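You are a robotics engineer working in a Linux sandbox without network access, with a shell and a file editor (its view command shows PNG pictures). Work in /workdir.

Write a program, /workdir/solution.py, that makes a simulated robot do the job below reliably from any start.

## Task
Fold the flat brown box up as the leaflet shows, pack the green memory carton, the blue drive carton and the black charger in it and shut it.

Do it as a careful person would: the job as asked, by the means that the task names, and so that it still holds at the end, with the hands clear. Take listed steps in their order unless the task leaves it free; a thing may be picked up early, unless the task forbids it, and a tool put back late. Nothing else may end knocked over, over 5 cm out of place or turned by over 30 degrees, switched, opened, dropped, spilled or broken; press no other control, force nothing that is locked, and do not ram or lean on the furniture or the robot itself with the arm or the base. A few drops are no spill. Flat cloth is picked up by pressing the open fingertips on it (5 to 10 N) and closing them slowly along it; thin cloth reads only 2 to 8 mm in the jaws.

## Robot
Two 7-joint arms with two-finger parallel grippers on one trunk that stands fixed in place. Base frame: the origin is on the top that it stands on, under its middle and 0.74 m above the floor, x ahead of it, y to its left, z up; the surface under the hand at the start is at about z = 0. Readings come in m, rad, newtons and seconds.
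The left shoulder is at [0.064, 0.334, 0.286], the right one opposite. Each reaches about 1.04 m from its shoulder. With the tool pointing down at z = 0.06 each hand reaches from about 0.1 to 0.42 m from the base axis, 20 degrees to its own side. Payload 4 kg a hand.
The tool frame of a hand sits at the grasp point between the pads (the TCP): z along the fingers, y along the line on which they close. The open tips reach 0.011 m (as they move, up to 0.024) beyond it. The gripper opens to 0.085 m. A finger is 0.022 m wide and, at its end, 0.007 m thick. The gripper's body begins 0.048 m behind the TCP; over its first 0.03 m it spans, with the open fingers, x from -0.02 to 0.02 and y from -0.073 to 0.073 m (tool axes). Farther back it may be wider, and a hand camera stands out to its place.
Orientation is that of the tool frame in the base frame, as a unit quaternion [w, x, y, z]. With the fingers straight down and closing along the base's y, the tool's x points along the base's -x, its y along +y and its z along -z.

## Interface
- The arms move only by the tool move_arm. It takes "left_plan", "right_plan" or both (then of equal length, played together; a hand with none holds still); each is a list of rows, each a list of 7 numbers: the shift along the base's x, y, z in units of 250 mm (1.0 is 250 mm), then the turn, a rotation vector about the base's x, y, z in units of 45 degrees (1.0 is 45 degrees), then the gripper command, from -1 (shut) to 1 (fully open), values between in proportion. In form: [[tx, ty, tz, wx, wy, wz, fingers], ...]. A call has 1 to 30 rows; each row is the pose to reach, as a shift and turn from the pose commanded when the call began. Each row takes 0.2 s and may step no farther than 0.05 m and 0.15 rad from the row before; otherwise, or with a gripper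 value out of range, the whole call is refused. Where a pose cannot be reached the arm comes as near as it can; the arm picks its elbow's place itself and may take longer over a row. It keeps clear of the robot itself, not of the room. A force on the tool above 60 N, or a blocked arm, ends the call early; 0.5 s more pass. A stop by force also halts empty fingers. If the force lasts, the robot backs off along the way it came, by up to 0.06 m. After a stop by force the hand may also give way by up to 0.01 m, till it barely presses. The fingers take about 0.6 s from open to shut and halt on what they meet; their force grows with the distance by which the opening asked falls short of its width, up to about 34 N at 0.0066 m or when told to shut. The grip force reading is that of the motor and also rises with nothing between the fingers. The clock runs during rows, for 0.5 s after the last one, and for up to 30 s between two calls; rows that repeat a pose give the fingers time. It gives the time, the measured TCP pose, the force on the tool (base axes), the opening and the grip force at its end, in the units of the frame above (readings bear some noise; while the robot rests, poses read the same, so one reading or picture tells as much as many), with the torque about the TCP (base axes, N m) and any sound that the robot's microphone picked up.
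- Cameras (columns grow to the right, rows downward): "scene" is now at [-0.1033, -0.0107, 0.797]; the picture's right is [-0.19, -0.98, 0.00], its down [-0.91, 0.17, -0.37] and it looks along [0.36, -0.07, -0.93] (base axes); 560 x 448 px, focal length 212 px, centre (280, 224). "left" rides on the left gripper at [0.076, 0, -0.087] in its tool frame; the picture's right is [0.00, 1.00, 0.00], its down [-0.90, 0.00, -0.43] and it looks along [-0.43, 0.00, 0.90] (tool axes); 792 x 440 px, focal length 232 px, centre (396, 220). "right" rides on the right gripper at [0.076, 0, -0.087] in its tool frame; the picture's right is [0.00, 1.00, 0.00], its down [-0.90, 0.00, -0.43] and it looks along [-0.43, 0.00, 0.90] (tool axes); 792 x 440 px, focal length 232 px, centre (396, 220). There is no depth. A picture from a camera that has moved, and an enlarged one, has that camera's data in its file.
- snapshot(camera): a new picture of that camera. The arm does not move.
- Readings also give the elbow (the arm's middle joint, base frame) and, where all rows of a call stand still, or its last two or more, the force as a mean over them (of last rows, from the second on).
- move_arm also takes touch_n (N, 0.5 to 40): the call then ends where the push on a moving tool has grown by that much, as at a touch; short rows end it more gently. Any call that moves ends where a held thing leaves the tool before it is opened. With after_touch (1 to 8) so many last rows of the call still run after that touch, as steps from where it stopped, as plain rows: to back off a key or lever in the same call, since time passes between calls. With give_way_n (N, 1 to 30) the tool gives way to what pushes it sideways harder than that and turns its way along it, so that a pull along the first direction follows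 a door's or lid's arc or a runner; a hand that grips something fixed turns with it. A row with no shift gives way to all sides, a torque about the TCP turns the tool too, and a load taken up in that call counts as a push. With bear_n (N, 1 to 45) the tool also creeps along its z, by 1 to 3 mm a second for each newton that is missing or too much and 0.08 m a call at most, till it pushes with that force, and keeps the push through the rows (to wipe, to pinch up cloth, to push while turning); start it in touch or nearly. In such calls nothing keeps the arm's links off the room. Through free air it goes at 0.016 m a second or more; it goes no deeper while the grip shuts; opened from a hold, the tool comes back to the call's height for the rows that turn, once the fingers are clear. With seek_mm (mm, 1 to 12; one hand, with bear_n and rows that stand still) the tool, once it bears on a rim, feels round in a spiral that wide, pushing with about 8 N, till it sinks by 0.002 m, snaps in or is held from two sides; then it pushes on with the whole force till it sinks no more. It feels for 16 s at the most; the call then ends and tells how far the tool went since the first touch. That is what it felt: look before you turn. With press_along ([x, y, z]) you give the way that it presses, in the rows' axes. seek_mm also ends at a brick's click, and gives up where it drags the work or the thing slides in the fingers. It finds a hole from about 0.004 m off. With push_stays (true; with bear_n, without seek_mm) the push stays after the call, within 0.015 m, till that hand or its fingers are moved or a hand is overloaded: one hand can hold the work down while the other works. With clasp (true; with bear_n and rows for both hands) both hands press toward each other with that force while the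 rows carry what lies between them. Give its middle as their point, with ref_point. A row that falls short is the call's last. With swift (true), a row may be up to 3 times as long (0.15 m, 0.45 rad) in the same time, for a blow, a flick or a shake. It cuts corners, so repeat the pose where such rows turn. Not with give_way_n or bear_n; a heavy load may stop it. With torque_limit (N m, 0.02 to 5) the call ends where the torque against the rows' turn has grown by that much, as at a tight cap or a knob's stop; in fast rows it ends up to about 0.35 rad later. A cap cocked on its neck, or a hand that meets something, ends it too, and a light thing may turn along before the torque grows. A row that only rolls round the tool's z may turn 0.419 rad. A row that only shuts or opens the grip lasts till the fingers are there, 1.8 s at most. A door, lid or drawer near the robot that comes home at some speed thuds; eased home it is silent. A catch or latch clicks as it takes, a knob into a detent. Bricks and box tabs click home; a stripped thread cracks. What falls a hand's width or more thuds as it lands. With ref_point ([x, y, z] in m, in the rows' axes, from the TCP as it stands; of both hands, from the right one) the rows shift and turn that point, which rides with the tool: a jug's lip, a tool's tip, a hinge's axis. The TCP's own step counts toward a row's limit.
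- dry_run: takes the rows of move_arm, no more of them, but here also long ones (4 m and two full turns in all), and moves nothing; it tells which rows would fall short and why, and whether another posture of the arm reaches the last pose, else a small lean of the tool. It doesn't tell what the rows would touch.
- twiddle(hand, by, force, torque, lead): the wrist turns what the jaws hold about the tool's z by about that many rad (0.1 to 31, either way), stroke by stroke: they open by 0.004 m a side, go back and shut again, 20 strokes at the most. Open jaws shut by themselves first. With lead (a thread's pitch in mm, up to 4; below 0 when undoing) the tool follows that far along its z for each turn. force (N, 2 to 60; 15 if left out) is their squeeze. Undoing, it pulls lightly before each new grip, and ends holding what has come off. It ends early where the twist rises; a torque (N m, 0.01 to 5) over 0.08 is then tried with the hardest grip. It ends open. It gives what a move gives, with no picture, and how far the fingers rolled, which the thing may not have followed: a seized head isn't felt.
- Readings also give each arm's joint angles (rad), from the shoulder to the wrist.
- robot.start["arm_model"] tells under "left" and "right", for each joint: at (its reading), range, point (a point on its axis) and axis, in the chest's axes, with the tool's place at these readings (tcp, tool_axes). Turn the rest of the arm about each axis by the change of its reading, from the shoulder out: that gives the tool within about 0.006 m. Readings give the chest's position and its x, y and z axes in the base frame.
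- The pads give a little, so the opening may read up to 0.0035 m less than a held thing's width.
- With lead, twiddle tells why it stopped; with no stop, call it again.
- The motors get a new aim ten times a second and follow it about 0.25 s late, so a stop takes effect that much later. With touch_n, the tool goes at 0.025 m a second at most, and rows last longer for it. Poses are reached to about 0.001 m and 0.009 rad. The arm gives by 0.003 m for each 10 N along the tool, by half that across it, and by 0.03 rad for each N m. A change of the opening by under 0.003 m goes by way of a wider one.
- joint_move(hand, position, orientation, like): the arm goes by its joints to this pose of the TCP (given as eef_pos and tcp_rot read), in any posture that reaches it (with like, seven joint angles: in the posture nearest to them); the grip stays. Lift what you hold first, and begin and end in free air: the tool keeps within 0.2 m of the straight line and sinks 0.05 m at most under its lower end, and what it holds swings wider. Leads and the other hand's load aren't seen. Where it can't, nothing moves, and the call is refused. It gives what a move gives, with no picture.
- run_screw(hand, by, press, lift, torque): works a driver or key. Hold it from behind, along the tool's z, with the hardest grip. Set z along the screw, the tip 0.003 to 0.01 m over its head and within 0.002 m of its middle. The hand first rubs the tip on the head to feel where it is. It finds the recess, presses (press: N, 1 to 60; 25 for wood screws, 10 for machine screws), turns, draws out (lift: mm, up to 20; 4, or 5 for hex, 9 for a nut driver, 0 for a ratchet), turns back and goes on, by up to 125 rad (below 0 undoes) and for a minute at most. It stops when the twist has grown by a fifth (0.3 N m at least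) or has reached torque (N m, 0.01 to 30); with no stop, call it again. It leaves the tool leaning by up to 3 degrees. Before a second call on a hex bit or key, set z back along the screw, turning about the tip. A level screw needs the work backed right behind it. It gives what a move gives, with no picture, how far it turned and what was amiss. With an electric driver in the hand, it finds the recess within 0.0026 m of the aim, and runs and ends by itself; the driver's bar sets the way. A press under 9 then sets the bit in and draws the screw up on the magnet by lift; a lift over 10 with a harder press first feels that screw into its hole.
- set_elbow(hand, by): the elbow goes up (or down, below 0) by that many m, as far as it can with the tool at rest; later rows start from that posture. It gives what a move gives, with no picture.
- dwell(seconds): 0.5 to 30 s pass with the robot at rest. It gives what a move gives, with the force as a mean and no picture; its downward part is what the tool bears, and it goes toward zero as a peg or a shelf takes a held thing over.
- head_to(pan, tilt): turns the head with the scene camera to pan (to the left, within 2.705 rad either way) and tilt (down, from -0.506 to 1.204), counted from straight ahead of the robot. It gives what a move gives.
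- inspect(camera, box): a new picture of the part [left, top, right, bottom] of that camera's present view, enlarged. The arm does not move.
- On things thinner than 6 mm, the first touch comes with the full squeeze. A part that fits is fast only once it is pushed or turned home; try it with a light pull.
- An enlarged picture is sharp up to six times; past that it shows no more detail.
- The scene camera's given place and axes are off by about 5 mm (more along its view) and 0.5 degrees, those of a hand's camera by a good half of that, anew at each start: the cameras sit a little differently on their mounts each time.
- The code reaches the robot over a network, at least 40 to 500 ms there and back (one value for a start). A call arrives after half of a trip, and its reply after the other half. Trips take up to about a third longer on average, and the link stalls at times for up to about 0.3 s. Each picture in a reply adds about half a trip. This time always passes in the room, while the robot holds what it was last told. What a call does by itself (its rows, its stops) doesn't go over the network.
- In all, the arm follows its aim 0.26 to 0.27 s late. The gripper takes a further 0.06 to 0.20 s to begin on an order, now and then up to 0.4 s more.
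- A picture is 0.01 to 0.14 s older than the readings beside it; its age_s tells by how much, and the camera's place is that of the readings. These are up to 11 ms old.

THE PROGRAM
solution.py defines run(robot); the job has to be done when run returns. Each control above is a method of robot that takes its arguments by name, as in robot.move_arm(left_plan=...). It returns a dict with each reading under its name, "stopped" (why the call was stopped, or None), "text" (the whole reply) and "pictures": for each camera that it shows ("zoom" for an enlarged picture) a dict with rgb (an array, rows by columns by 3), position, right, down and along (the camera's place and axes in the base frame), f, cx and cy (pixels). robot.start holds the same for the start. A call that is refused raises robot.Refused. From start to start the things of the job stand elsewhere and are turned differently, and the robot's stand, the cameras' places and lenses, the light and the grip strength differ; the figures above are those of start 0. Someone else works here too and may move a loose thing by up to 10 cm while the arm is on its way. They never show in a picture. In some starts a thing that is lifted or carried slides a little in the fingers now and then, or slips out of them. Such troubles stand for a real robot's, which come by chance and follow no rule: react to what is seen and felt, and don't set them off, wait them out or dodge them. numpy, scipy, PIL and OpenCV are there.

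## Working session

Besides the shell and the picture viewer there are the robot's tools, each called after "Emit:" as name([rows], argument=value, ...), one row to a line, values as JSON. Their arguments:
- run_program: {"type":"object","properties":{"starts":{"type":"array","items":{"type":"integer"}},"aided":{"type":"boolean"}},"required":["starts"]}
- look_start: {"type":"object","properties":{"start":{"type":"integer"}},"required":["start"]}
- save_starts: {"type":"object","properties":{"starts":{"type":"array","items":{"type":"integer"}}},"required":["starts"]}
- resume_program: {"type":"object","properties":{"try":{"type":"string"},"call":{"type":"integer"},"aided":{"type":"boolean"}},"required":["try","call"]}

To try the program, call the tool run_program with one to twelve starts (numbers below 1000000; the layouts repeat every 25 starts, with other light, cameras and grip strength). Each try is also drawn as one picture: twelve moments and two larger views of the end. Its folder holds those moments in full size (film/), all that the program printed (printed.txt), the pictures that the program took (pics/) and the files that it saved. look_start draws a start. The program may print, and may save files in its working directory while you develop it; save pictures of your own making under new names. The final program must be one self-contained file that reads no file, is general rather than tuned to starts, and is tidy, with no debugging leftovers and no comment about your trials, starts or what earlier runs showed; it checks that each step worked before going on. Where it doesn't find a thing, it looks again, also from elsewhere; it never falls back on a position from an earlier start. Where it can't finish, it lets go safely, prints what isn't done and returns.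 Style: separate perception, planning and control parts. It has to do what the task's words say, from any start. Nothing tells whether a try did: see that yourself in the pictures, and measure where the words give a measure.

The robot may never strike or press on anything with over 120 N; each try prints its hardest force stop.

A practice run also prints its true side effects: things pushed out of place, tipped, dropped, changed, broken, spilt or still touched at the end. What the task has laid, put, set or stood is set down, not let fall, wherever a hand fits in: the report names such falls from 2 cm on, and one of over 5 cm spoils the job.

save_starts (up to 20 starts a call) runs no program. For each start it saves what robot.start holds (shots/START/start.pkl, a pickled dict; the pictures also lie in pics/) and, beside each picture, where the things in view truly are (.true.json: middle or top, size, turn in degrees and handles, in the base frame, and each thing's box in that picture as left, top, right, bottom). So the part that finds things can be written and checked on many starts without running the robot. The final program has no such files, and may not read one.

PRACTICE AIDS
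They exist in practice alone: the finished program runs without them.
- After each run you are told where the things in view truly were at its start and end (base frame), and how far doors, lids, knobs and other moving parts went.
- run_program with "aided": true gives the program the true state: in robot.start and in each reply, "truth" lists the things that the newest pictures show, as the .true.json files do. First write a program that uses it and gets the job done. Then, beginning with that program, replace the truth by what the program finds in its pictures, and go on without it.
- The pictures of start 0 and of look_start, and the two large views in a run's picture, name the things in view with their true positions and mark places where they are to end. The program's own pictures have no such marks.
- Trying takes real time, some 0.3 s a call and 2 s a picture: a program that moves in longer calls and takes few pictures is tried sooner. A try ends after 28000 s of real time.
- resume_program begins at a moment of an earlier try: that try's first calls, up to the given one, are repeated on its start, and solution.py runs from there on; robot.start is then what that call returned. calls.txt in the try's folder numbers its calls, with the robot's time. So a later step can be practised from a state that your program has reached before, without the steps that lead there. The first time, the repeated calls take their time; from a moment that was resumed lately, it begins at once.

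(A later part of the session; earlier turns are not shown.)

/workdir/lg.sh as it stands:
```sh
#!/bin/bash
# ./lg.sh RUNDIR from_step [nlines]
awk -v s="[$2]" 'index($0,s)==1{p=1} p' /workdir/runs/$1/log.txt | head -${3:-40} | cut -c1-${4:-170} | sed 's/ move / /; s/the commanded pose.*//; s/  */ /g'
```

Emit:
run_program(starts=[3,20,102,104,105,106,108,109], aided=true)

```text
start 3: the program ran to its end; ended at 979 s after 487 calls; force stops 0; side effects: none; picture: runs/062_start3/film.png
truly, at the start (base frame, m): flat brown box middle [0.271, -0.031, 0.002], turned 80.0 degrees; green memory carton middle [0.016, -0.199, 0.009], turned -125.0 degrees; flat brown box inside top [0.269, -0.03, 0.003], turned 80.0 degrees; blue drive carton middle [0.168, -0.406, 0.009], turned -4.0 degrees; black charger middle [0.204, 0.31, 0.012], turned 174.0 degrees; flat brown box right front ear middle [0.383, 0.075, 0.002], turned to -0.0 degrees (shut 90.0, open 0.0); flat brown box inner wall middle [0.409, -0.055, 0.002], turned to -0.0 degrees (shut 90.0, open 0.0); flat brown box wall top middle [0.384, -0.051, 0.002], turned to -0.0 degrees (shut 90.0, open 0.0); flat brown box front wall middle [0.359, -0.046, 0.002], turned to -0.0 degrees (shut 90.0, open 0.0); flat brown box right side middle [0.293, 0.091, 0.002], turned to 0.0 degrees (shut 90.0, open 0.0); flat brown box left front ear middle [0.339, -0.169, 0.002], turned to -0.0 degrees (shut 90.0, open 0.0); flat brown box right back ear middle [0.205, 0.107, 0.002], turned to 0.0 degrees (shut 90.0, open 0.0); screw rack middle [0.24, -0.605, 0.007], turned 90.0 degrees
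truly, at the end (base frame, m): flat brown box middle [0.257, -0.121, 0.002], turned 2.0 degrees; flat brown box inside top [0.257, -0.119, 0.003], turned 2.0 degrees; flat brown box wall top middle [0.259, -0.184, 0.047], turned to 83.7 degrees (shut 90.0, open 0.0); flat brown box front wall middle [0.259, -0.188, 0.024], turned to 89.4 degrees (shut 90.0, open 0.0); flat brown box inner wall middle [0.259, -0.18, 0.025], turned to 95.4 degrees (shut 90.0, open 0.0); flat brown box right side middle [0.358, -0.117, 0.024], turned to 90.2 degrees (shut 90.0, open 0.0); flat brown box right lid wing middle [0.354, -0.114, 0.026], turned to 87.7 degrees (shut 90.0, open 0.0); flat brown box lid middle [0.257, -0.116, 0.043], turned to 93.3 degrees (shut 90.0, open 0.0); flat brown box back wall middle [0.254, -0.054, 0.024], turned to 89.8 degrees (shut 90.0, open 0.0); flat brown box left lid wing middle [0.16, -0.121, 0.026], turned to 91.9 degrees (shut 90.0, open 0.0); flat brown box left side middle [0.155, -0.124, 0.024], turned to 89.5 degrees (shut 90.0, open 0.0); screw rack middle [0.24, -0.605, 0.007], turned 90.0 degrees; small screwdriver middle [0.12, -0.589, 0.076], turned 90.0 degrees; screwdriver stand middle [0.12, -0.59, 0.023], turned 90.0 degrees
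truly, parts that move: flat brown box right front ear turns from 90 (shut) to 0 (open) degrees: -0 at the start, -5.4 to 144.2 on the way, 89.6 at the end; flat brown box inner wall turns from 90 (shut) to 0 (open) degrees: -0 at the start, -6.6 to 109.6 on the way, 95.4 at the end; flat brown box wall top turns from 90 (shut) to 0 (open) degrees: -0 at the start, -0 to 98.2 on the way, 83.7 at the end; flat brown box front wall turns from 90 (shut) to 0 (open) degrees: -0 at the start, -0.2 to 91.5 on the way, 89.4 at the end; flat brown box right side turns from 90 (shut) to 0 (open) degrees: 0 at the start, 0 to 137.1 on the way, 90.2 at the end; flat brown box left front ear turns from 90 (shut) to 0 (open) degrees: -0 at the start, -4.4 to 146.3 on the way, 89.6 at the end; flat brown box right back ear turns from 90 (shut) to 0 (open) degrees: 0 at the start, -5.4 to 152.1 on the way, 89.6 at the end; flat brown box left side turns from 90 (shut) to 0 (open) degrees: 0 at the start, 0 to 136.6 on the way, 89.5 at the end
fold up the left side: the left side stands at 23 degrees
fold the right lid wing: the right lid wing stands at 2 degrees
DONE t978 r934 {'iw': 95.4, 'bw': 89.8, 'l': 93.3, 'lf': 86.8}

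start 20: the program ran to its end; ended at 873 s after 430 calls; force stops 0; side effects: none; picture: runs/062_start20/film.png
truly, at the start (base frame, m): flat brown box middle [0.142, 0.035, 0.002], turned -89.0 degrees; green memory carton middle [0.276, 0.434, 0.009], turned 126.0 degrees; flat brown box inside top [0.144, 0.035, 0.003], turned -89.0 degrees; blue drive carton middle [0.285, 0.317, 0.009], turned 18.0 degrees; black charger middle [0.027, -0.154, 0.012], turned -66.0 degrees; leaflet middle [0.533, 0.099, 0.133], turned -92.0 degrees; small screwdriver middle [0.231, 0.639, 0.076], turned -90.0 degrees; duct tape middle [0.53, 0.51, 0.024], turned -90.0 degrees; flat brown box lid flap middle [0.395, 0.039, 0.002], turned to 0.0 degrees (shut 90.0, open 0.0); flat brown box lid middle [0.316, 0.038, 0.002], turned to -0.0 degrees (shut 90.0, open 0.0); flat brown box left lid wing middle [0.317, 0.151, 0.002], turned to 0.0 degrees (shut 90.0, open 0.0); flat brown box back wall middle [0.232, 0.036, 0.002], turned to -0.0 degrees (shut 90.0, open 0.0); flat brown box right lid wing middle [0.32, -0.076, 0.002], turned to 0.0 degrees (shut 90.0, open 0.0); flat brown box left back ear middle [0.229, 0.16, 0.002], turned to 0.0 degrees (shut 90.0, open 0.0); flat brown box right back ear middle [0.233, -0.088, 0.002], turned to 0.0 degrees (shut 90.0, open 0.0); screwdriver stand middle [0.23, 0.64, 0.023], turned -90.0 degrees
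truly, at the end (base frame, m): flat brown box middle [0.252, 0.116, 0.002], turned -180.0 degrees; green memory carton middle [0.194, 0.109, 0.012], turned 0.0 degrees; flat brown box inside top [0.252, 0.114, 0.003], turned -180.0 degrees; blue drive carton middle [0.251, 0.12, 0.012], turned -180.0 degrees; black charger middle [0.305, 0.118, 0.015], turned 0.0 degrees; flat brown box left front ear middle [0.325, 0.18, 0.024], turned to 89.6 degrees (shut 90.0, open 0.0); flat brown box wall top middle [0.252, 0.18, 0.047], turned to 89.0 degrees (shut 90.0, open 0.0); flat brown box front wall middle [0.252, 0.183, 0.024], turned to 89.3 degrees (shut 90.0, open 0.0); flat brown box lid flap middle [0.252, -0.071, 0.134], turned to 55.4 degrees (shut 90.0, open 0.0); flat brown box inner wall middle [0.252, 0.176, 0.025], turned to 90.0 degrees (shut 90.0, open 0.0); flat brown box left side middle [0.353, 0.116, 0.024], turned to 90.1 degrees (shut 90.0, open 0.0); hole punch lever middle [0.52, -0.392, 0.058], turned to -0.0 degrees (shut 0.0, open 16.0); leaflet middle [0.533, 0.099, 0.133], turned -92.0 degrees; rubber stamp middle [0.56, -0.25, 0.039], turned -110.0 degrees; flat brown box left lid wing middle [0.349, -0.019, 0.088], turned to 91.5 degrees (shut 90.0, open 0.0); flat brown box left back ear middle [0.328, 0.053, 0.024], turned to 88.8 degrees (shut 90.0, open 0.0)
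truly, parts that move: flat brown box lid flap turns from 90 (shut) to 0 (open) degrees: 0 at the start, 0 to 111.7 on the way, 55.4 at the end; flat brown box lid turns from 90 (shut) to 0 (open) degrees: -0 at the start, -0.1 to 3.8 on the way, -0.1 at the end; flat brown box left lid wing turns from 90 (shut) to 0 (open) degrees: 0 at the start, -0.1 to 155.3 on the way, 91.5 at the end; flat brown box back wall turns from 90 (shut) to 0 (open) degrees: -0 at the start, -0 to 51.3 on the way, 42.8 at the end; flat brown box right lid wing turns from 90 (shut) to 0 (open) degrees: 0 at the start, 0 to 155.8 on the way, 91.8 at the end; flat brown box left back ear turns from 90 (shut) to 0 (open) degrees: 0 at the start, -4.7 to 153.8 on the way, 88.8 at the end; flat brown box right back ear turns from 90 (shut) to 0 (open) degrees: 0 at the start, -7.1 to 149.3 on the way, 86.4 at the end; hole punch lever turns from 0 (shut) to 16 (open) degrees: -0 at the start, -0 to -0 on the way, -0 at the end
pack the green memory carton: the green memory carton is not square in the fingers
pack the black charger: a move was stopped: stopped in row 7 (right hand): the held thing left the tool; the commanded pose is now the measured one
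pack the black charger: the black charger does not lie in its place
pack the black charger: the black charger is not where it was
FAILED at 18

start 102: the program ran to its end; ended at 146 s after 81 calls; force stops 0; side effects: none; picture: runs/062_start102/film.png
truly, at the start (base frame, m): flat brown box middle [0.181, 0.152, 0.002], turned 93.0 degrees; green memory carton middle [0.194, -0.069, 0.009], turned 22.0 degrees; flat brown box inside top [0.179, 0.151, 0.003], turned 93.0 degrees; blue drive carton middle [0.041, -0.128, 0.009], turned -160.0 degrees; black charger middle [0.224, 0.357, 0.012], turned -81.0 degrees; flat brown box left front ear middle [0.278, 0.032, 0.002], turned to -0.0 degrees (shut 90.0, open 0.0); flat brown box inner wall middle [0.321, 0.158, 0.002], turned to 0.0 degrees (shut 90.0, open 0.0); flat brown box wall top middle [0.296, 0.157, 0.002], turned to -0.0 degrees (shut 90.0, open 0.0); flat brown box front wall middle [0.27, 0.156, 0.002], turned to -0.0 degrees (shut 90.0, open 0.0); flat brown box left side middle [0.187, 0.028, 0.002], turned to 0.0 degrees (shut 90.0, open 0.0); flat brown box left back ear middle [0.098, 0.023, 0.002], turned to 0.0 degrees (shut 90.0, open 0.0); flat brown box right front ear middle [0.266, 0.28, 0.002], turned to -0.0 degrees (shut 90.0, open 0.0); flat brown box back wall middle [0.092, 0.147, 0.002], turned to -0.0 degrees (shut 90.0, open 0.0)
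truly, at the end (base frame, m): flat brown box middle [0.181, 0.152, 0.002], turned 93.0 degrees; green memory carton middle [0.291, -0.397, 0.009], turned -91.0 degrees; flat brown box inside top [0.179, 0.151, 0.003], turned 93.0 degrees; blue drive carton middle [-0.046, -0.104, 0.009], turned -159.0 degrees; black charger middle [0.284, 0.379, 0.012], turned -90.0 degrees; flat brown box right front ear middle [0.266, 0.28, 0.002], turned to -0.0 degrees (shut 90.0, open 0.0); flat brown box inner wall middle [0.321, 0.158, 0.002], turned to 0.0 degrees (shut 90.0, open 0.0); flat brown box wall top middle [0.296, 0.157, 0.002], turned to -0.0 degrees (shut 90.0, open 0.0); flat brown box front wall middle [0.27, 0.156, 0.002], turned to -0.0 degrees (shut 90.0, open 0.0); flat brown box right side middle [0.175, 0.276, 0.002], turned to 0.0 degrees (shut 90.0, open 0.0); screw rack middle [0.19, -0.455, 0.007], turned 90.0 degrees; flat brown box left front ear middle [0.278, 0.032, 0.002], turned to -0.0 degrees (shut 90.0, open 0.0); flat brown box right back ear middle [0.086, 0.271, 0.002], turned to 0.0 degrees (shut 90.0, open 0.0); flat brown box back wall middle [0.092, 0.147, 0.002], turned to -0.0 degrees (shut 90.0, open 0.0); flat brown box left side middle [0.187, 0.028, 0.002], turned to 0.0 degrees (shut 90.0, open 0.0); flat brown box right lid wing middle [-0.001, 0.256, 0.002], turned to 0.0 degrees (shut 90.0, open 0.0)
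truly, parts that move: flat brown box left front ear turns from 90 (shut) to 0 (open) degrees: -0 at the start, -0 to -0 on the way, -0 at the end; flat brown box inner wall turns from 90 (shut) to 0 (open) degrees: 0 at the start, 0 to 0 on the way, 0 at the end; flat brown box wall top turns from 90 (shut) to 0 (open) degrees: -0 at the start, -0 to -0 on the way, -0 at the end; flat brown box front wall turns from 90 (shut) to 0 (open) degrees: -0 at the start, -0 to -0 on the way, -0 at the end; flat brown box left side turns from 90 (shut) to 0 (open) degrees: 0 at the start, 0 to 0 on the way, 0 at the end; flat brown box left back ear turns from 90 (shut) to 0 (open) degrees: 0 at the start, 0 to 0 on the way, 0 at the end; flat brown box right front ear turns from 90 (shut) to 0 (open) degrees: -0 at the start, -0 to -0 on the way, -0 at the end; flat brown box back wall turns from 90 (shut) to 0 (open) degrees: -0 at the start, -0 to -0 on the way, -0 at the end
clear the bench: the blue drive carton is not where it was
clear the bench: a hand did not get to its place
clear the bench: a hand did not get to its place
FAILED at 2

start 104: the program ran to its end; ended at 985 s after 438 calls; force stops 0; side effects: none; picture: runs/062_start104/film.png
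truly, at the start (base frame, m): flat brown box middle [0.233, -0.025, 0.002], turned 65.0 degrees; green memory carton middle [0.158, -0.255, 0.009], turned 99.0 degrees; flat brown box inside top [0.231, -0.024, 0.003], turned 65.0 degrees; blue drive carton middle [0.012, -0.2, 0.009], turned -10.0 degrees; black charger middle [0.285, 0.199, 0.012], turned 32.0 degrees; flat brown box left front ear middle [0.263, -0.176, 0.002], turned to -0.0 degrees (shut 90.0, open 0.0); flat brown box inner wall middle [0.36, -0.085, 0.002], turned to 0.0 degrees (shut 90.0, open 0.0); flat brown box right front ear middle [0.369, 0.048, 0.002], turned to -0.0 degrees (shut 90.0, open 0.0); flat brown box wall top middle [0.337, -0.074, 0.002], turned to -0.0 degrees (shut 90.0, open 0.0); flat brown box front wall middle [0.313, -0.063, 0.002], turned to -0.0 degrees (shut 90.0, open 0.0); flat brown box left side middle [0.18, -0.137, 0.002], turned to 0.0 degrees (shut 90.0, open 0.0); flat brown box right side middle [0.286, 0.087, 0.002], turned to 0.0 degrees (shut 90.0, open 0.0); screw rack middle [0.24, -0.605, 0.007], turned 90.0 degrees
truly, at the end (base frame, m): flat brown box middle [0.257, -0.122, 0.002], turned 1.0 degrees; flat brown box inside top [0.257, -0.12, 0.003], turned 1.0 degrees; flat brown box wall top middle [0.258, -0.185, 0.047], turned to 86.4 degrees (shut 90.0, open 0.0); flat brown box front wall middle [0.258, -0.189, 0.024], turned to 89.4 degrees (shut 90.0, open 0.0); flat brown box inner wall middle [0.258, -0.182, 0.025], turned to 92.7 degrees (shut 90.0, open 0.0); flat brown box lid flap middle [0.258, -0.177, 0.026], turned to 85.9 degrees (shut 90.0, open 0.0); flat brown box right lid wing middle [0.353, -0.116, 0.029],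 turned to 91.4 degrees (shut 90.0, open 0.0); flat brown box right side middle [0.358, -0.121, 0.024], turned to 90.0 degrees (shut 90.0, open 0.0); flat brown box lid middle [0.257, -0.115, 0.046], turned to 93.6 degrees (shut 90.0, open 0.0); flat brown box back wall middle [0.256, -0.054, 0.024], turned to 87.2 degrees (shut 90.0, open 0.0); flat brown box left lid wing middle [0.16, -0.118, 0.029], turned to 90.9 degrees (shut 90.0, open 0.0); flat brown box left side middle [0.155, -0.123, 0.024], turned to 89.5 degrees (shut 90.0, open 0.0); screw rack middle [0.24, -0.605, 0.007], turned 90.0 degrees; small screwdriver middle [0.12, -0.589, 0.076], turned 90.0 degrees; screwdriver stand middle [0.12, -0.59, 0.023], turned 90.0 degrees
truly, parts that move: flat brown box left front ear turns from 90 (shut) to 0 (open) degrees: -0 at the start, -7.9 to 145.7 on the way, 89.6 at the end; flat brown box inner wall turns from 90 (shut) to 0 (open) degrees: 0 at the start, -6.7 to 110.1 on the way, 92.7 at the end; flat brown box right front ear turns from 90 (shut) to 0 (open) degrees: -0 at the start, -1.6 to 147.9 on the way, 89.6 at the end; flat brown box wall top turns from 90 (shut) to 0 (open) degrees: -0 at the start, -0 to 96.7 on the way, 86.4 at the end; flat brown box front wall turns from 90 (shut) to 0 (open) degrees: -0 at the start, -0.2 to 91.7 on the way, 89.4 at the end; flat brown box left side turns from 90 (shut) to 0 (open) degrees: 0 at the start, 0 to 138.2 on the way, 89.5 at the end; flat brown box right side turns from 90 (shut) to 0 (open) degrees: 0 at the start, 0 to 135.1 on the way, 90 at the end; flat brown box right back ear turns from 90 (shut) to 0 (open) degrees: 0 at the start, -1.6 to 152.2 on the way, 89.4 at the end
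pack the black charger: the black charger does not lie in its place
DONE t983 r852 {'iw': 92.7, 'bw': 87.2, 'l': 93.6, 'lf': 85.9}

start 105: the program ran to its end; ended at 893 s after 448 calls; force stops 0; side effects: none; picture: runs/062_start105/film.png
truly, at the start (base frame, m): flat brown box middle [0.161, -0.072, 0.002], turned -106.0 degrees; green memory carton middle [0.093, 0.216, 0.009], turned -78.0 degrees; flat brown box inside top [0.163, -0.072, 0.003], turned -106.0 degrees; blue drive carton middle [0.215, 0.265, 0.009], turned 70.0 degrees; black charger middle [0.239, -0.31, 0.012], turned 141.0 degrees; leaflet middle [0.534, 0.045, 0.133], turned -87.0 degrees; rubber stamp middle [0.56, -0.35, 0.039], turned -110.0 degrees; flat brown box lid flap middle [0.404, -0.143, 0.002], turned to 0.0 degrees (shut 90.0, open 0.0); flat brown box lid middle [0.327, -0.12, 0.002], turned to -0.0 degrees (shut 90.0, open 0.0); flat brown box right lid wing middle [0.298, -0.23, 0.002], turned to 0.0 degrees (shut 90.0, open 0.0); hole punch lever middle [0.52, -0.492, 0.058], turned to -0.0 degrees (shut 0.0, open 16.0); flat brown box left lid wing middle [0.362, -0.012, 0.002], turned to 0.0 degrees (shut 90.0, open 0.0); flat brown box left back ear middle [0.281, 0.022, 0.002], turned to 0.0 degrees (shut 90.0, open 0.0); hole punch middle [0.53, -0.49, 0.019], turned -82.0 degrees; flat brown box back wall middle [0.247, -0.097, 0.002], turned to -0.0 degrees (shut 90.0, open 0.0); duct tape middle [0.53, 0.41, 0.024], turned -90.0 degrees
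truly, at the end (base frame, m): flat brown box middle [0.255, 0.119, 0.002], turned 179.0 degrees; flat brown box inside top [0.255, 0.118, 0.003], turned 179.0 degrees; flat brown box wall top middle [0.256, 0.183, 0.047], turned to 78.9 degrees (shut 90.0, open 0.0); flat brown box front wall middle [0.256, 0.186, 0.024], turned to 89.5 degrees (shut 90.0, open 0.0); flat brown box inner wall middle [0.256, 0.179, 0.026], turned to 100.0 degrees (shut 90.0, open 0.0); flat brown box lid flap middle [0.256, 0.175, 0.027], turned to 86.3 degrees (shut 90.0, open 0.0); flat brown box left lid wing middle [0.352, 0.113, 0.029], turned to 90.9 degrees (shut 90.0, open 0.0); flat brown box left side middle [0.357, 0.117, 0.024], turned to 90.0 degrees (shut 90.0, open 0.0); flat brown box lid middle [0.255, 0.112, 0.046], turned to 93.2 degrees (shut 90.0, open 0.0); rubber stamp middle [0.56, -0.35, 0.039], turned -110.0 degrees; duct tape middle [0.53, 0.41, 0.024], turned -90.0 degrees; flat brown box back wall middle [0.254, 0.052, 0.024], turned to 87.2 degrees (shut 90.0, open 0.0); leaflet middle [0.534, 0.045, 0.133], turned -87.0 degrees; hole punch lever middle [0.52, -0.492, 0.058], turned to -0.0 degrees (shut 0.0, open 16.0); flat brown box right lid wing middle [0.158, 0.117, 0.029], turned to 89.5 degrees (shut 90.0, open 0.0); small screwdriver middle [0.231, 0.539, 0.076], turned -90.0 degrees
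truly, parts that move: flat brown box lid flap turns from 90 (shut) to 0 (open) degrees: 0 at the start, 0 to 114.7 on the way, 86.3 at the end; flat brown box lid turns from 90 (shut) to 0 (open) degrees: -0 at the start, -0.2 to 93.2 on the way, 93.2 at the end; flat brown box right lid wing turns from 90 (shut) to 0 (open) degrees: 0 at the start, 0 to 152.3 on the way, 89.5 at the end; hole punch lever turns from 0 (shut) to 16 (open) degrees: -0 at the start, -0 to -0 on the way, -0 at the end; flat brown box left lid wing turns from 90 (shut) to 0 (open) degrees: 0 at the start, -0.1 to 154.7 on the way, 90.9 at the end; flat brown box left back ear turns from 90 (shut) to 0 (open) degrees: 0 at the start, -7.9 to 155 on the way, 89.4 at the end; flat brown box back wall turns from 90 (shut) to 0 (open) degrees: -0 at the start, -0.1 to 90.6 on the way, 87.2 at the end; flat brown box right back ear turns from 90 (shut) to 0 (open) degrees: 0 at the start, -5.7 to 148.1 on the way, 89.3 at the end
DONE t893 r868 {'lf': 86.3, 'l': 93.2, 'bw': 87.2, 'iw': 100.0}

start 106: the program ran to its end; ended at 918 s after 506 calls; force stops 0; side effects: none; picture: runs/062_start106/film.png
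truly, at the start (base frame, m): flat brown box middle [0.219, -0.014, 0.002], turned 76.0 degrees; green memory carton middle [0.204, -0.401, 0.009], turned 138.0 degrees; flat brown box inside top [0.218, -0.014, 0.003], turned 76.0 degrees; blue drive carton middle [0.183, -0.249, 0.009], turned -77.0 degrees; black charger middle [0.228, 0.185, 0.012], turned 45.0 degrees; flat brown box inner wall middle [0.356, -0.048, 0.002], turned to 0.0 degrees (shut 90.0, open 0.0); flat brown box wall top middle [0.331, -0.042, 0.002], turned to -0.0 degrees (shut 90.0, open 0.0); flat brown box front wall middle [0.306, -0.036, 0.002], turned to -0.0 degrees (shut 90.0, open 0.0); flat brown box right front ear middle [0.339, 0.084, 0.002], turned to -0.0 degrees (shut 90.0, open 0.0); flat brown box right side middle [0.25, 0.106, 0.002], turned to 0.0 degrees (shut 90.0, open 0.0); flat brown box left front ear middle [0.278, -0.157, 0.002], turned to -0.0 degrees (shut 90.0, open 0.0); flat brown box left side middle [0.189, -0.134, 0.002], turned to 0.0 degrees (shut 90.0, open 0.0); flat brown box back wall middle [0.133, 0.008, 0.002], turned to -0.0 degrees (shut 90.0, open 0.0); flat brown box right back ear middle [0.164, 0.128, 0.002], turned to 0.0 degrees (shut 90.0, open 0.0); screw rack middle [0.24, -0.605, 0.007], turned 90.0 degrees; flat brown box left back ear middle [0.103, -0.113, 0.002], turned to 0.0 degrees (shut 90.0, open 0.0)
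truly, at the end (base frame, m): flat brown box middle [0.252, -0.122, 0.002], turned 1.0 degrees; flat brown box inside top [0.252, -0.121, 0.003], turned 1.0 degrees; flat brown box wall top middle [0.253, -0.186, 0.047], turned to 83.7 degrees (shut 90.0, open 0.0); flat brown box front wall middle [0.253, -0.189, 0.024], turned to 89.4 degrees (shut 90.0, open 0.0); flat brown box inner wall middle [0.253, -0.182, 0.025], turned to 95.3 degrees (shut 90.0, open 0.0); flat brown box lid flap middle [0.253, -0.178, 0.022], turned to 86.8 degrees (shut 90.0, open 0.0); flat brown box right side middle [0.353, -0.121, 0.024], turned to 90.0 degrees (shut 90.0, open 0.0); flat brown box right lid wing middle [0.349, -0.118, 0.026], turned to 90.1 degrees (shut 90.0, open 0.0); flat brown box lid middle [0.252, -0.117, 0.043], turned to 93.3 degrees (shut 90.0, open 0.0); flat brown box back wall middle [0.251, -0.056, 0.024], turned to 89.7 degrees (shut 90.0, open 0.0); flat brown box left lid wing middle [0.155, -0.12, 0.026], turned to 91.0 degrees (shut 90.0, open 0.0); flat brown box left side middle [0.15, -0.123, 0.024], turned to 89.5 degrees (shut 90.0, open 0.0); screw rack middle [0.24, -0.605, 0.007], turned 90.0 degrees; small screwdriver middle [0.119, -0.589, 0.076], turned 90.0 degrees; screwdriver stand middle [0.12, -0.59, 0.023], turned 90.0 degrees
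truly, parts that move: flat brown box inner wall turns from 90 (shut) to 0 (open) degrees: 0 at the start, -7.1 to 110.3 on the way, 95.3 at the end; flat brown box wall top turns from 90 (shut) to 0 (open) degrees: -0 at the start, -0 to 99.1 on the way, 83.7 at the end; flat brown box front wall turns from 90 (shut) to 0 (open) degrees: -0 at the start, -0.3 to 91.6 on the way, 89.4 at the end; flat brown box right front ear turns from 90 (shut) to 0 (open) degrees: -0 at the start, -5.6 to 147.3 on the way, 89.6 at the end; flat brown box right side turns from 90 (shut) to 0 (open) degrees: 0 at the start, 0 to 137.2 on the way, 90 at the end; flat brown box left front ear turns from 90 (shut) to 0 (open) degrees: -0 at the start, -2.7 to 149.8 on the way, 89.6 at the end; flat brown box left side turns from 90 (shut) to 0 (open) degrees: 0 at the start, 0 to 135.7 on the way, 89.5 at the end; flat brown box back wall turns from 90 (shut) to 0 (open) degrees: -0 at the start, -0.1 to 90.6 on the way, 89.7 at the end
clear the bench: a move was stopped: stopped in row 8 (left hand): the held thing left the tool; the commanded pose is now the measured one
roll the inner wall over and latch it: the tabs did not click home
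pack the black charger: a move was stopped: stopped in row 12 (left hand): the held thing left the tool; the commanded pose is now the measured one
DONE t918 r882 {'iw': 95.3, 'bw': 89.7, 'l': 93.3, 'lf': 86.8}

start 108: the program ran to its end; ended at 900 s after 453 calls; force stops 0; side effects: none; picture: runs/062_start108/film.png
truly, at the start (base frame, m): flat brown box middle [0.146, -0.141, 0.002], turned -87.0 degrees; green memory carton middle [0.13, 0.224, 0.009], turned -96.0 degrees; flat brown box inside top [0.148, -0.141, 0.003], turned -87.0 degrees; blue drive carton middle [0.181, 0.129, 0.009], turned 79.0 degrees; black charger middle [0.203, -0.407, 0.012], turned 162.0 degrees; hole punch lever middle [0.52, -0.591, 0.058], turned to -0.0 degrees (shut 0.0, open 16.0); rubber stamp middle [0.56, -0.45, 0.039], turned -110.0 degrees; hole punch middle [0.53, -0.59, 0.019], turned -82.0 degrees; leaflet middle [0.53, -0.175, 0.133], turned -91.0 degrees; flat brown box left lid wing middle [0.317, -0.019, 0.002], turned to 0.0 degrees (shut 90.0, open 0.0); flat brown box lid flap middle [0.399, -0.129, 0.002], turned to 0.0 degrees (shut 90.0, open 0.0); flat brown box lid middle [0.319, -0.133, 0.002], turned to -0.0 degrees (shut 90.0, open 0.0); flat brown box left back ear middle [0.229, -0.013, 0.002], turned to 0.0 degrees (shut 90.0, open 0.0); flat brown box back wall middle [0.236, -0.137, 0.002], turned to -0.0 degrees (shut 90.0, open 0.0); flat brown box right lid wing middle [0.327, -0.246, 0.002], turned to 0.0 degrees (shut 90.0, open 0.0); flat brown box left side middle [0.141, -0.017, 0.002], turned to 0.0 degrees (shut 90.0, open 0.0)
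truly, at the end (base frame, m): flat brown box middle [0.254, 0.122, 0.002], turned 180.0 degrees; flat brown box inside top [0.254, 0.121, 0.003], turned 180.0 degrees; flat brown box wall top middle [0.254, 0.186, 0.047], turned to 88.6 degrees (shut 90.0, open 0.0); leaflet middle [0.53, -0.175, 0.133], turned -91.0 degrees; flat brown box front wall middle [0.254, 0.189, 0.024], turned to 89.3 degrees (shut 90.0, open 0.0); flat brown box lid flap middle [0.254, 0.178, 0.027], turned to 86.2 degrees (shut 90.0, open 0.0); flat brown box inner wall middle [0.254, 0.182, 0.025], turned to 90.5 degrees (shut 90.0, open 0.0); flat brown box left lid wing middle [0.35, 0.117, 0.029], turned to 91.9 degrees (shut 90.0, open 0.0); flat brown box left side middle [0.355, 0.122, 0.024], turned to 90.4 degrees (shut 90.0, open 0.0); small screwdriver middle [0.231, 0.439, 0.076], turned -90.0 degrees; flat brown box lid middle [0.254, 0.115, 0.046], turned to 93.4 degrees (shut 90.0, open 0.0); duct tape middle [0.53, 0.31, 0.024], turned -90.0 degrees; screwdriver stand middle [0.23, 0.44, 0.023], turned -90.0 degrees; flat brown box back wall middle [0.253, 0.055, 0.024], turned to 87.2 degrees (shut 90.0, open 0.0); flat brown box right lid wing middle [0.157, 0.118, 0.029], turned to 90.0 degrees (shut 90.0, open 0.0); flat brown box right side middle [0.152, 0.123, 0.024], turned to 89.5 degrees (shut 90.0, open 0.0)
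truly, parts that move: hole punch lever turns from 0 (shut) to 16 (open) degrees: -0 at the start, -0 to -0 on the way, -0 at the end; flat brown box left lid wing turns from 90 (shut) to 0 (open) degrees: 0 at the start, 0 to 156 on the way, 91.9 at the end; flat brown box lid flap turns from 90 (shut) to 0 (open) degrees: 0 at the start, 0 to 114.5 on the way, 86.2 at the end; flat brown box lid turns from 90 (shut) to 0 (open) degrees: -0 at the start, -0.2 to 93.4 on the way, 93.4 at the end; flat brown box left back ear turns from 90 (shut) to 0 (open) degrees: 0 at the start, -4.1 to 150.1 on the way, 89.4 at the end; flat brown box back wall turns from 90 (shut) to 0 (open) degrees: -0 at the start, -0.2 to 90.6 on the way, 87.2 at the end; flat brown box right lid wing turns from 90 (shut) to 0 (open) degrees: 0 at the start, 0 to 152.9 on the way, 90 at the end; flat brown box left side turns from 90 (shut) to 0 (open) degrees: 0 at the start, 0 to 136.4 on the way, 90.4 at the end
DONE t899 r856 {'lf': 86.2, 'l': 93.4, 'bw': 87.2, 'iw': 90.5}

start 109: the program ran to its end; ended at 938 s after 427 calls; force stops 0; side effects: none; picture: runs/062_start109/film.png
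truly, at the start (base frame, m): flat brown box middle [0.218, 0.041, 0.002], turned 63.0 degrees; green memory carton middle [0.198, -0.202, 0.009], turned 48.0 degrees; flat brown box inside top [0.217, 0.042, 0.003], turned 63.0 degrees; blue drive carton middle [0.079, -0.191, 0.009], turned -17.0 degrees; black charger middle [0.229, 0.443, 0.012], turned -45.0 degrees; flat brown box inner wall middle [0.343, -0.024, 0.002], turned to -0.0 degrees (shut 90.0, open 0.0); flat brown box wall top middle [0.32, -0.012, 0.002], turned to -0.0 degrees (shut 90.0, open 0.0); flat brown box left front ear middle [0.243, -0.112, 0.002], turned to -0.0 degrees (shut 90.0, open 0.0); flat brown box front wall middle [0.298, 0.0, 0.002], turned to -0.0 degrees (shut 90.0, open 0.0); flat brown box right front ear middle [0.357, 0.109, 0.002], turned to -0.0 degrees (shut 90.0, open 0.0); flat brown box right side middle [0.275, 0.151, 0.002], turned to 0.0 degrees (shut 90.0, open 0.0); flat brown box right back ear middle [0.197, 0.192, 0.002], turned to 0.0 degrees (shut 90.0, open 0.0); flat brown box left side middle [0.161, -0.069, 0.002], turned to 0.0 degrees (shut 90.0, open 0.0); flat brown box right lid wing middle [0.114, 0.223, 0.002], turned to 0.0 degrees (shut 90.0, open 0.0)
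truly, at the end (base frame, m): flat brown box middle [0.257, -0.116, 0.002], turned 0.0 degrees; green memory carton middle [0.2, -0.114, 0.012], turned 180.0 degrees; flat brown box inside top [0.257, -0.114, 0.003], turned 0.0 degrees; blue drive carton middle [0.257, -0.112, 0.012], turned -180.0 degrees; black charger middle [0.228, 0.441, 0.012], turned -45.0 degrees; flat brown box wall top middle [0.256, -0.179, 0.047], turned to 85.7 degrees (shut 90.0, open 0.0); flat brown box front wall middle [0.256, -0.182, 0.024], turned to 89.4 degrees (shut 90.0, open 0.0); flat brown box inner wall middle [0.256, -0.175, 0.025], turned to 93.3 degrees (shut 90.0, open 0.0); flat brown box lid flap middle [0.257, 0.069, 0.132], turned to 66.4 degrees (shut 90.0, open 0.0); flat brown box right side middle [0.358, -0.116, 0.024], turned to 90.2 degrees (shut 90.0, open 0.0); flat brown box right lid wing middle [0.355, 0.02, 0.088], turned to 88.1 degrees (shut 90.0, open 0.0); flat brown box right back ear middle [0.333, -0.052, 0.024], turned to 88.8 degrees (shut 90.0, open 0.0); flat brown box lid middle [0.257, 0.03, 0.073], turned to -0.2 degrees (shut 90.0, open 0.0); flat brown box left side middle [0.155, -0.115, 0.024], turned to 88.9 degrees (shut 90.0, open 0.0); screw rack middle [0.19, -0.455, 0.007], turned 90.0 degrees; flat brown box back wall middle [0.257, -0.032, 0.017], turned to 42.5 degrees (shut 90.0, open 0.0)
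truly, parts that move: flat brown box inner wall turns from 90 (shut) to 0 (open) degrees: -0 at the start, -6.9 to 109.5 on the way, 93.3 at the end; flat brown box wall top turns from 90 (shut) to 0 (open) degrees: -0 at the start, -0 to 99 on the way, 85.7 at the end; flat brown box left front ear turns from 90 (shut) to 0 (open) degrees: -0 at the start, -3 to 147.2 on the way, 89.6 at the end; flat brown box front wall turns from 90 (shut) to 0 (open) degrees: -0 at the start, -0.3 to 91.4 on the way, 89.4 at the end; flat brown box right front ear turns from 90 (shut) to 0 (open) degrees: -0 at the start, -3 to 147.2 on the way, 89.6 at the end; flat brown box right side turns from 90 (shut) to 0 (open) degrees: 0 at the start, 0 to 135.9 on the way, 90.2 at the end; flat brown box right back ear turns from 90 (shut) to 0 (open) degrees: 0 at the start, -3 to 153.6 on the way, 88.8 at the end; flat brown box left side turns from 90 (shut) to 0 (open) degrees: 0 at the start, 0 to 135.9 on the way, 88.9 at the end
pack the black charger: the item came down on something
pack the black charger: the item came down on something
pack the black charger: the item came down on something
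FAILED at 18
```

```bash
cd /workdir; for s in 20 104 109; do echo "=== $s"; ./lg.sh 062_start$s 18 70 150 | sed 's/| \[.*\] -\?[0-9.]* / /' | grep -v "^\[19" | head -46; done
```

```text
=== 20
[18] #398 t815 r758 pack the black charger
399 take:1454 r[299,-310,96] F[-1,1,0] g77.4  
401 take:1460 r[301,-307,61] F[0,1,0] g63.3  
402 take:1461 r[300,-306,37] F[-1,0,0] g63.3  
403 take:1463 r[300,-305,37] F[0,0,1] g42.1  
404 set_down:1470 r[300,-273,212] F[0,1,0] g0.0 stopped in row 7 (right hand): the held thing left the tool; the comma  
405 let_go:1429 r[359,-273,211] F[1,0,0] g0.0  
 #408 look (252,-116,-0.0) err -0.0,-0.2,-0.0 bw 39/43 l 5/-0
409 take:1454 r[308,-300,98] F[0,-1,1] g77.7  
411 take:1460 r[301,-301,59] F[0,0,0] g63.7  
412 take:1461 r[299,-302,34] F[0,1,0] g63.7  
413 take:1463 r[299,-302,34] F[0,0,1] g41.9  
414 set_down:1470 r[304,117,203] F[1,0,-2] g41.9  
415 set_down:1473 r[305,117,62] F[-1,0,-2] g41.9  
416 set_down:1473 r[305,116,38] F[0,0,-1] g41.9  
417 set_down:1476 r[305,116,38] F[0,0,0] g51.7  
418 set_down:1477 r[308,116,99] F[1,0,0] g51.7  
419 look:1353 r[357,-270,210] F[0,0,0] g0.1  
 #422 look (252,-116,0.0) err 0.1,-0.1,0.0 bw 39/43 l 6/-0
 #425 look (252,-116,0.0) err 0.1,-0.2,0.0 bw 38/43 l 6/-0
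426 take:1454 l[311,127,97] F[0,0,-1] g77.8  
428 let_go:1423 l[312,127,98] F[0,0,1] g85.2  
429 let_go:1424 l[311,127,145] F[0,0,0] g85.2  
430 let_go:1429 l[362,272,212] F[0,0,1] g0.0  
=== 104
[18] #391 t878 r747 pack the black charger
392 take:1454 l[302,307,94] F[1,1,-1] g77.5  
394 take:1460 l[300,307,59] F[0,0,0] g63.6  
395 take:1461 l[301,309,38] F[-1,0,0] g63.6  
396 take:1463 l[301,309,38] F[1,0,0] g42.0  
397 set_down:1470 l[312,-114,206] F[0,0,-1] g42.0  
398 set_down:1473 l[310,-118,56] F[0,-1,-2] g42.0  
399 set_down:1473 l[309,-118,41] F[1,1,-2] g42.0 stopped in row 5 (left hand): the force on the tool changed by as much  
400 set_down:1476 l[309,-118,41] F[1,0,0] g51.4  
401 set_down:1477 l[311,-119,103] F[0,-1,0] g51.4  
402 look:1353 l[358,270,209] F[-1,1,0] g0.3  
 #405 look (257,-117,0.3) err -0.0,0.5,0.3 bw 38/40 l 3/-0
 #408 look (257,-117,0.3) err -0.0,0.5,0.3 bw 38/40 l 3/-0
409 dwel l[358,270,209] F[0,-1,0] g0.3 r[361,-269,211] F[1,0,0] g0.0  
410 hold:1575 r[274,-195,87] F[0,0,0] g0.0  
411 hold:1575 r[274,-195,71] F[0,-1,1] g0.0 stopped in row 7 (right hand): the force on the tool changed by as muc  
412 hold:1575 r[275,-195,70] F[0,-1,10] g0.0  
415 shut_lid:1841 l[252,116,118] F[0,0,1] g0.3  
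416 shut_lid:1842 l[256,91,117] F[0,-1,0] g0.3  
417 shut_lid:1843 l[258,-94,160] F[0,1,1] g0.3  bw=91 l=32
418 shut_lid:1846 r[275,-256,85] F[0,0,0] g0.0  
419 shut_lid:1848 r[266,-237,78] F[0,0,-1] g0.0  
420 shut_lid:1849 l[256,-116,138] F[-1,1,1] g0.3  l=48
421 shut_lid:1850 l[257,-94,86] F[1,-1,3] g0.3  lbe=90 l=72
422 shut_lid:1852 l[256,-94,86] F[1,0,1] g0.3 r[268,-213,75] F[0,1,-1] g0.0  
423 shut_lid:1852 l[257,-93,87] F[0,2,6] g0.3 r[268,-208,75] F[0,-3,0] g0.0  lf=74
424 shut_lid:1852 l[257,-93,88] F[-1,3,7] g0.3 r[268,-202,74] F[0,-3,1] g0.0  l=69 lf=86
425 shut_lid:1852 l[257,-92,89] F[-1,2,6] g0.3 r[268,-196,74] F[0,-3,1] g0.0  lf=94
426 shut_lid:1852 l[257,-92,88] F[-2,2,3] g0.3 r[268,-191,75] F[1,-2,-2] g0.0  lf=103
427 shut_lid:1852 l[257,-92,88] F[-1,2,4] g0.3 r[268,-187,75] F[1,-3,0] g0.0  lf=109
428 shut_lid:1852 l[257,-93,86] F[0,3,6] g0.3 r[268,-187,75] F[0,-3,0] g0.0  l=72
429 shut_lid:1852 l[257,-94,83] F[0,3,9] g0.3 r[268,-187,74] F[0,-3,0] g0.0  l=74 lf=112
430 shut_lid:1852 l[257,-95,82] F[-2,5,14] g0.3 r[268,-188,74] F[0,-4,-4] g0.0  
431 shut_lid:1854 r[268,-254,122] F[0,0,0] g0.0  l=85 lf=94
432 shut_lid:1855 l[257,-96,71] F[-2,6,19] g0.3  l=92 lf=88
433 dwel shut_lid:1856 l[257,-97,71] F[-1,5,19] g0.3 r[267,-254,121] F[1,0,0] g0.0  
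434 shut_lid:1857 l[257,-96,82] F[0,0,0] g0.3  bw=87 l=94 lf=86
435 look:1353 l[363,271,208] F[0,0,1] g0.3 r[361,-271,209] F[0,0,-1] g0.0  
 #438 look (257,-121,0.7) err 0.1,1.3,-0.3 bw 88/87 l 88/94
=== 109
[18] #376 t804 r738 pack the black charger
377 take:1454 l[232,442,97] F[-2,1,0] g77.9  
379 take:1460 l[231,446,60] F[0,-1,0] g64.0  
380 take:1461 l[231,446,37] F[0,0,0] g64.0  
381 take:1463 l[231,446,37] F[0,0,0] g42.1  
382 set_down:1470 l[313,-114,208] F[0,-1,-2] g42.1  
383 set_down:1473 l[313,-118,152] F[0,0,-1] g42.1 stopped in row 13 (left hand): the force on the tool changed by as muc  
384 set_down:1470 l[228,446,205] F[0,0,-2] g42.1  
385 set_down:1473 l[231,444,56] F[0,0,-1] g42.1  
386 set_down:1473 l[231,443,38] F[0,1,-2] g42.1 stopped in row 5 (left hand): the force on the tool changed by as much  
387 set_down:1476 l[231,444,38] F[1,0,0] g51.2  
388 set_down:1477 l[231,442,96] F[0,0,0] g51.2  
389 let_go:1423 l[231,442,96] F[0,0,0] g67.2  
390 let_go:1424 l[239,451,147] F[1,0,1] g67.2  
391 let_go:1429 l[359,271,209] F[0,0,-1] g0.0  
 #394 look (258,-115,-0.1) err 0.6,0.6,-0.1 bw 36/42 l 8/-0
395 take:1454 l[231,443,98] F[-1,0,0] g78.0  
397 take:1460 l[231,441,61] F[0,1,0] g64.2  
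398 take:1461 l[232,441,38] F[1,0,0] g64.2  
399 take:1463 l[232,441,37] F[0,0,0] g42.1  
400 set_down:1470 l[315,-120,208] F[0,0,-2] g42.1  
401 set_down:1473 l[313,-119,152] F[0,0,-1] g42.1 stopped in row 13 (left hand): the force on the tool changed by as muc  
402 set_down:1470 l[230,443,204] F[0,0,-2] g42.1  
403 set_down:1473 l[230,443,57] F[0,0,-2] g42.1  
404 set_down:1473 l[229,443,38] F[-1,0,1] g42.1 stopped in row 5 (left hand): the force on the tool changed by as much  
405 set_down:1476 l[229,443,38] F[0,0,0] g51.0  
406 set_down:1477 l[230,443,96] F[-1,0,0] g51.0  
407 let_go:1423 l[230,444,97] F[0,1,0] g67.1  
408 let_go:1424 l[238,450,146] F[-1,-2,0] g67.1  
409 let_go:1429 l[359,269,210] F[1,0,0] g0.0  
 #412 look (258,-115,-0.1) err 0.6,0.7,-0.1 bw 37/42 l 8/-0
413 take:1454 l[232,442,97] F[0,0,0] g78.0  
415 take:1460 l[227,442,60] F[0,0,0] g64.0  
416 take:1461 l[228,442,38] F[0,0,0] g64.0  
417 take:1463 l[228,442,38] F[-1,0,0] g41.9  
418 set_down:1470 l[312,-117,207] F[0,0,-1] g41.9  
419 set_down:1473 l[310,-118,151] F[1,0,-2] g41.9 stopped in row 14 (left hand): the force on the tool changed by as muc  
420 set_down:1470 l[229,442,205] F[0,0,-2] g41.9  
421 set_down:1473 l[228,443,55] F[0,2,-1] g41.9  
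422 set_down:1473 l[229,442,41] F[-1,1,-3] g41.9 stopped in row 5 (left hand): the force on the tool changed by as much  
423 set_down:1476 l[229,442,41] F[0,0,-1] g50.9  
424 set_down:1477 l[229,441,102] F[0,0,0] g50.9  
425 let_go:1423 l[229,441,102] F[0,0,0] g67.5  
426 let_go:1424 l[236,449,151] F[0,0,0] g67.5  
427 let_go:1429 l[360,271,208] F[1,0,0] g0.0  
```

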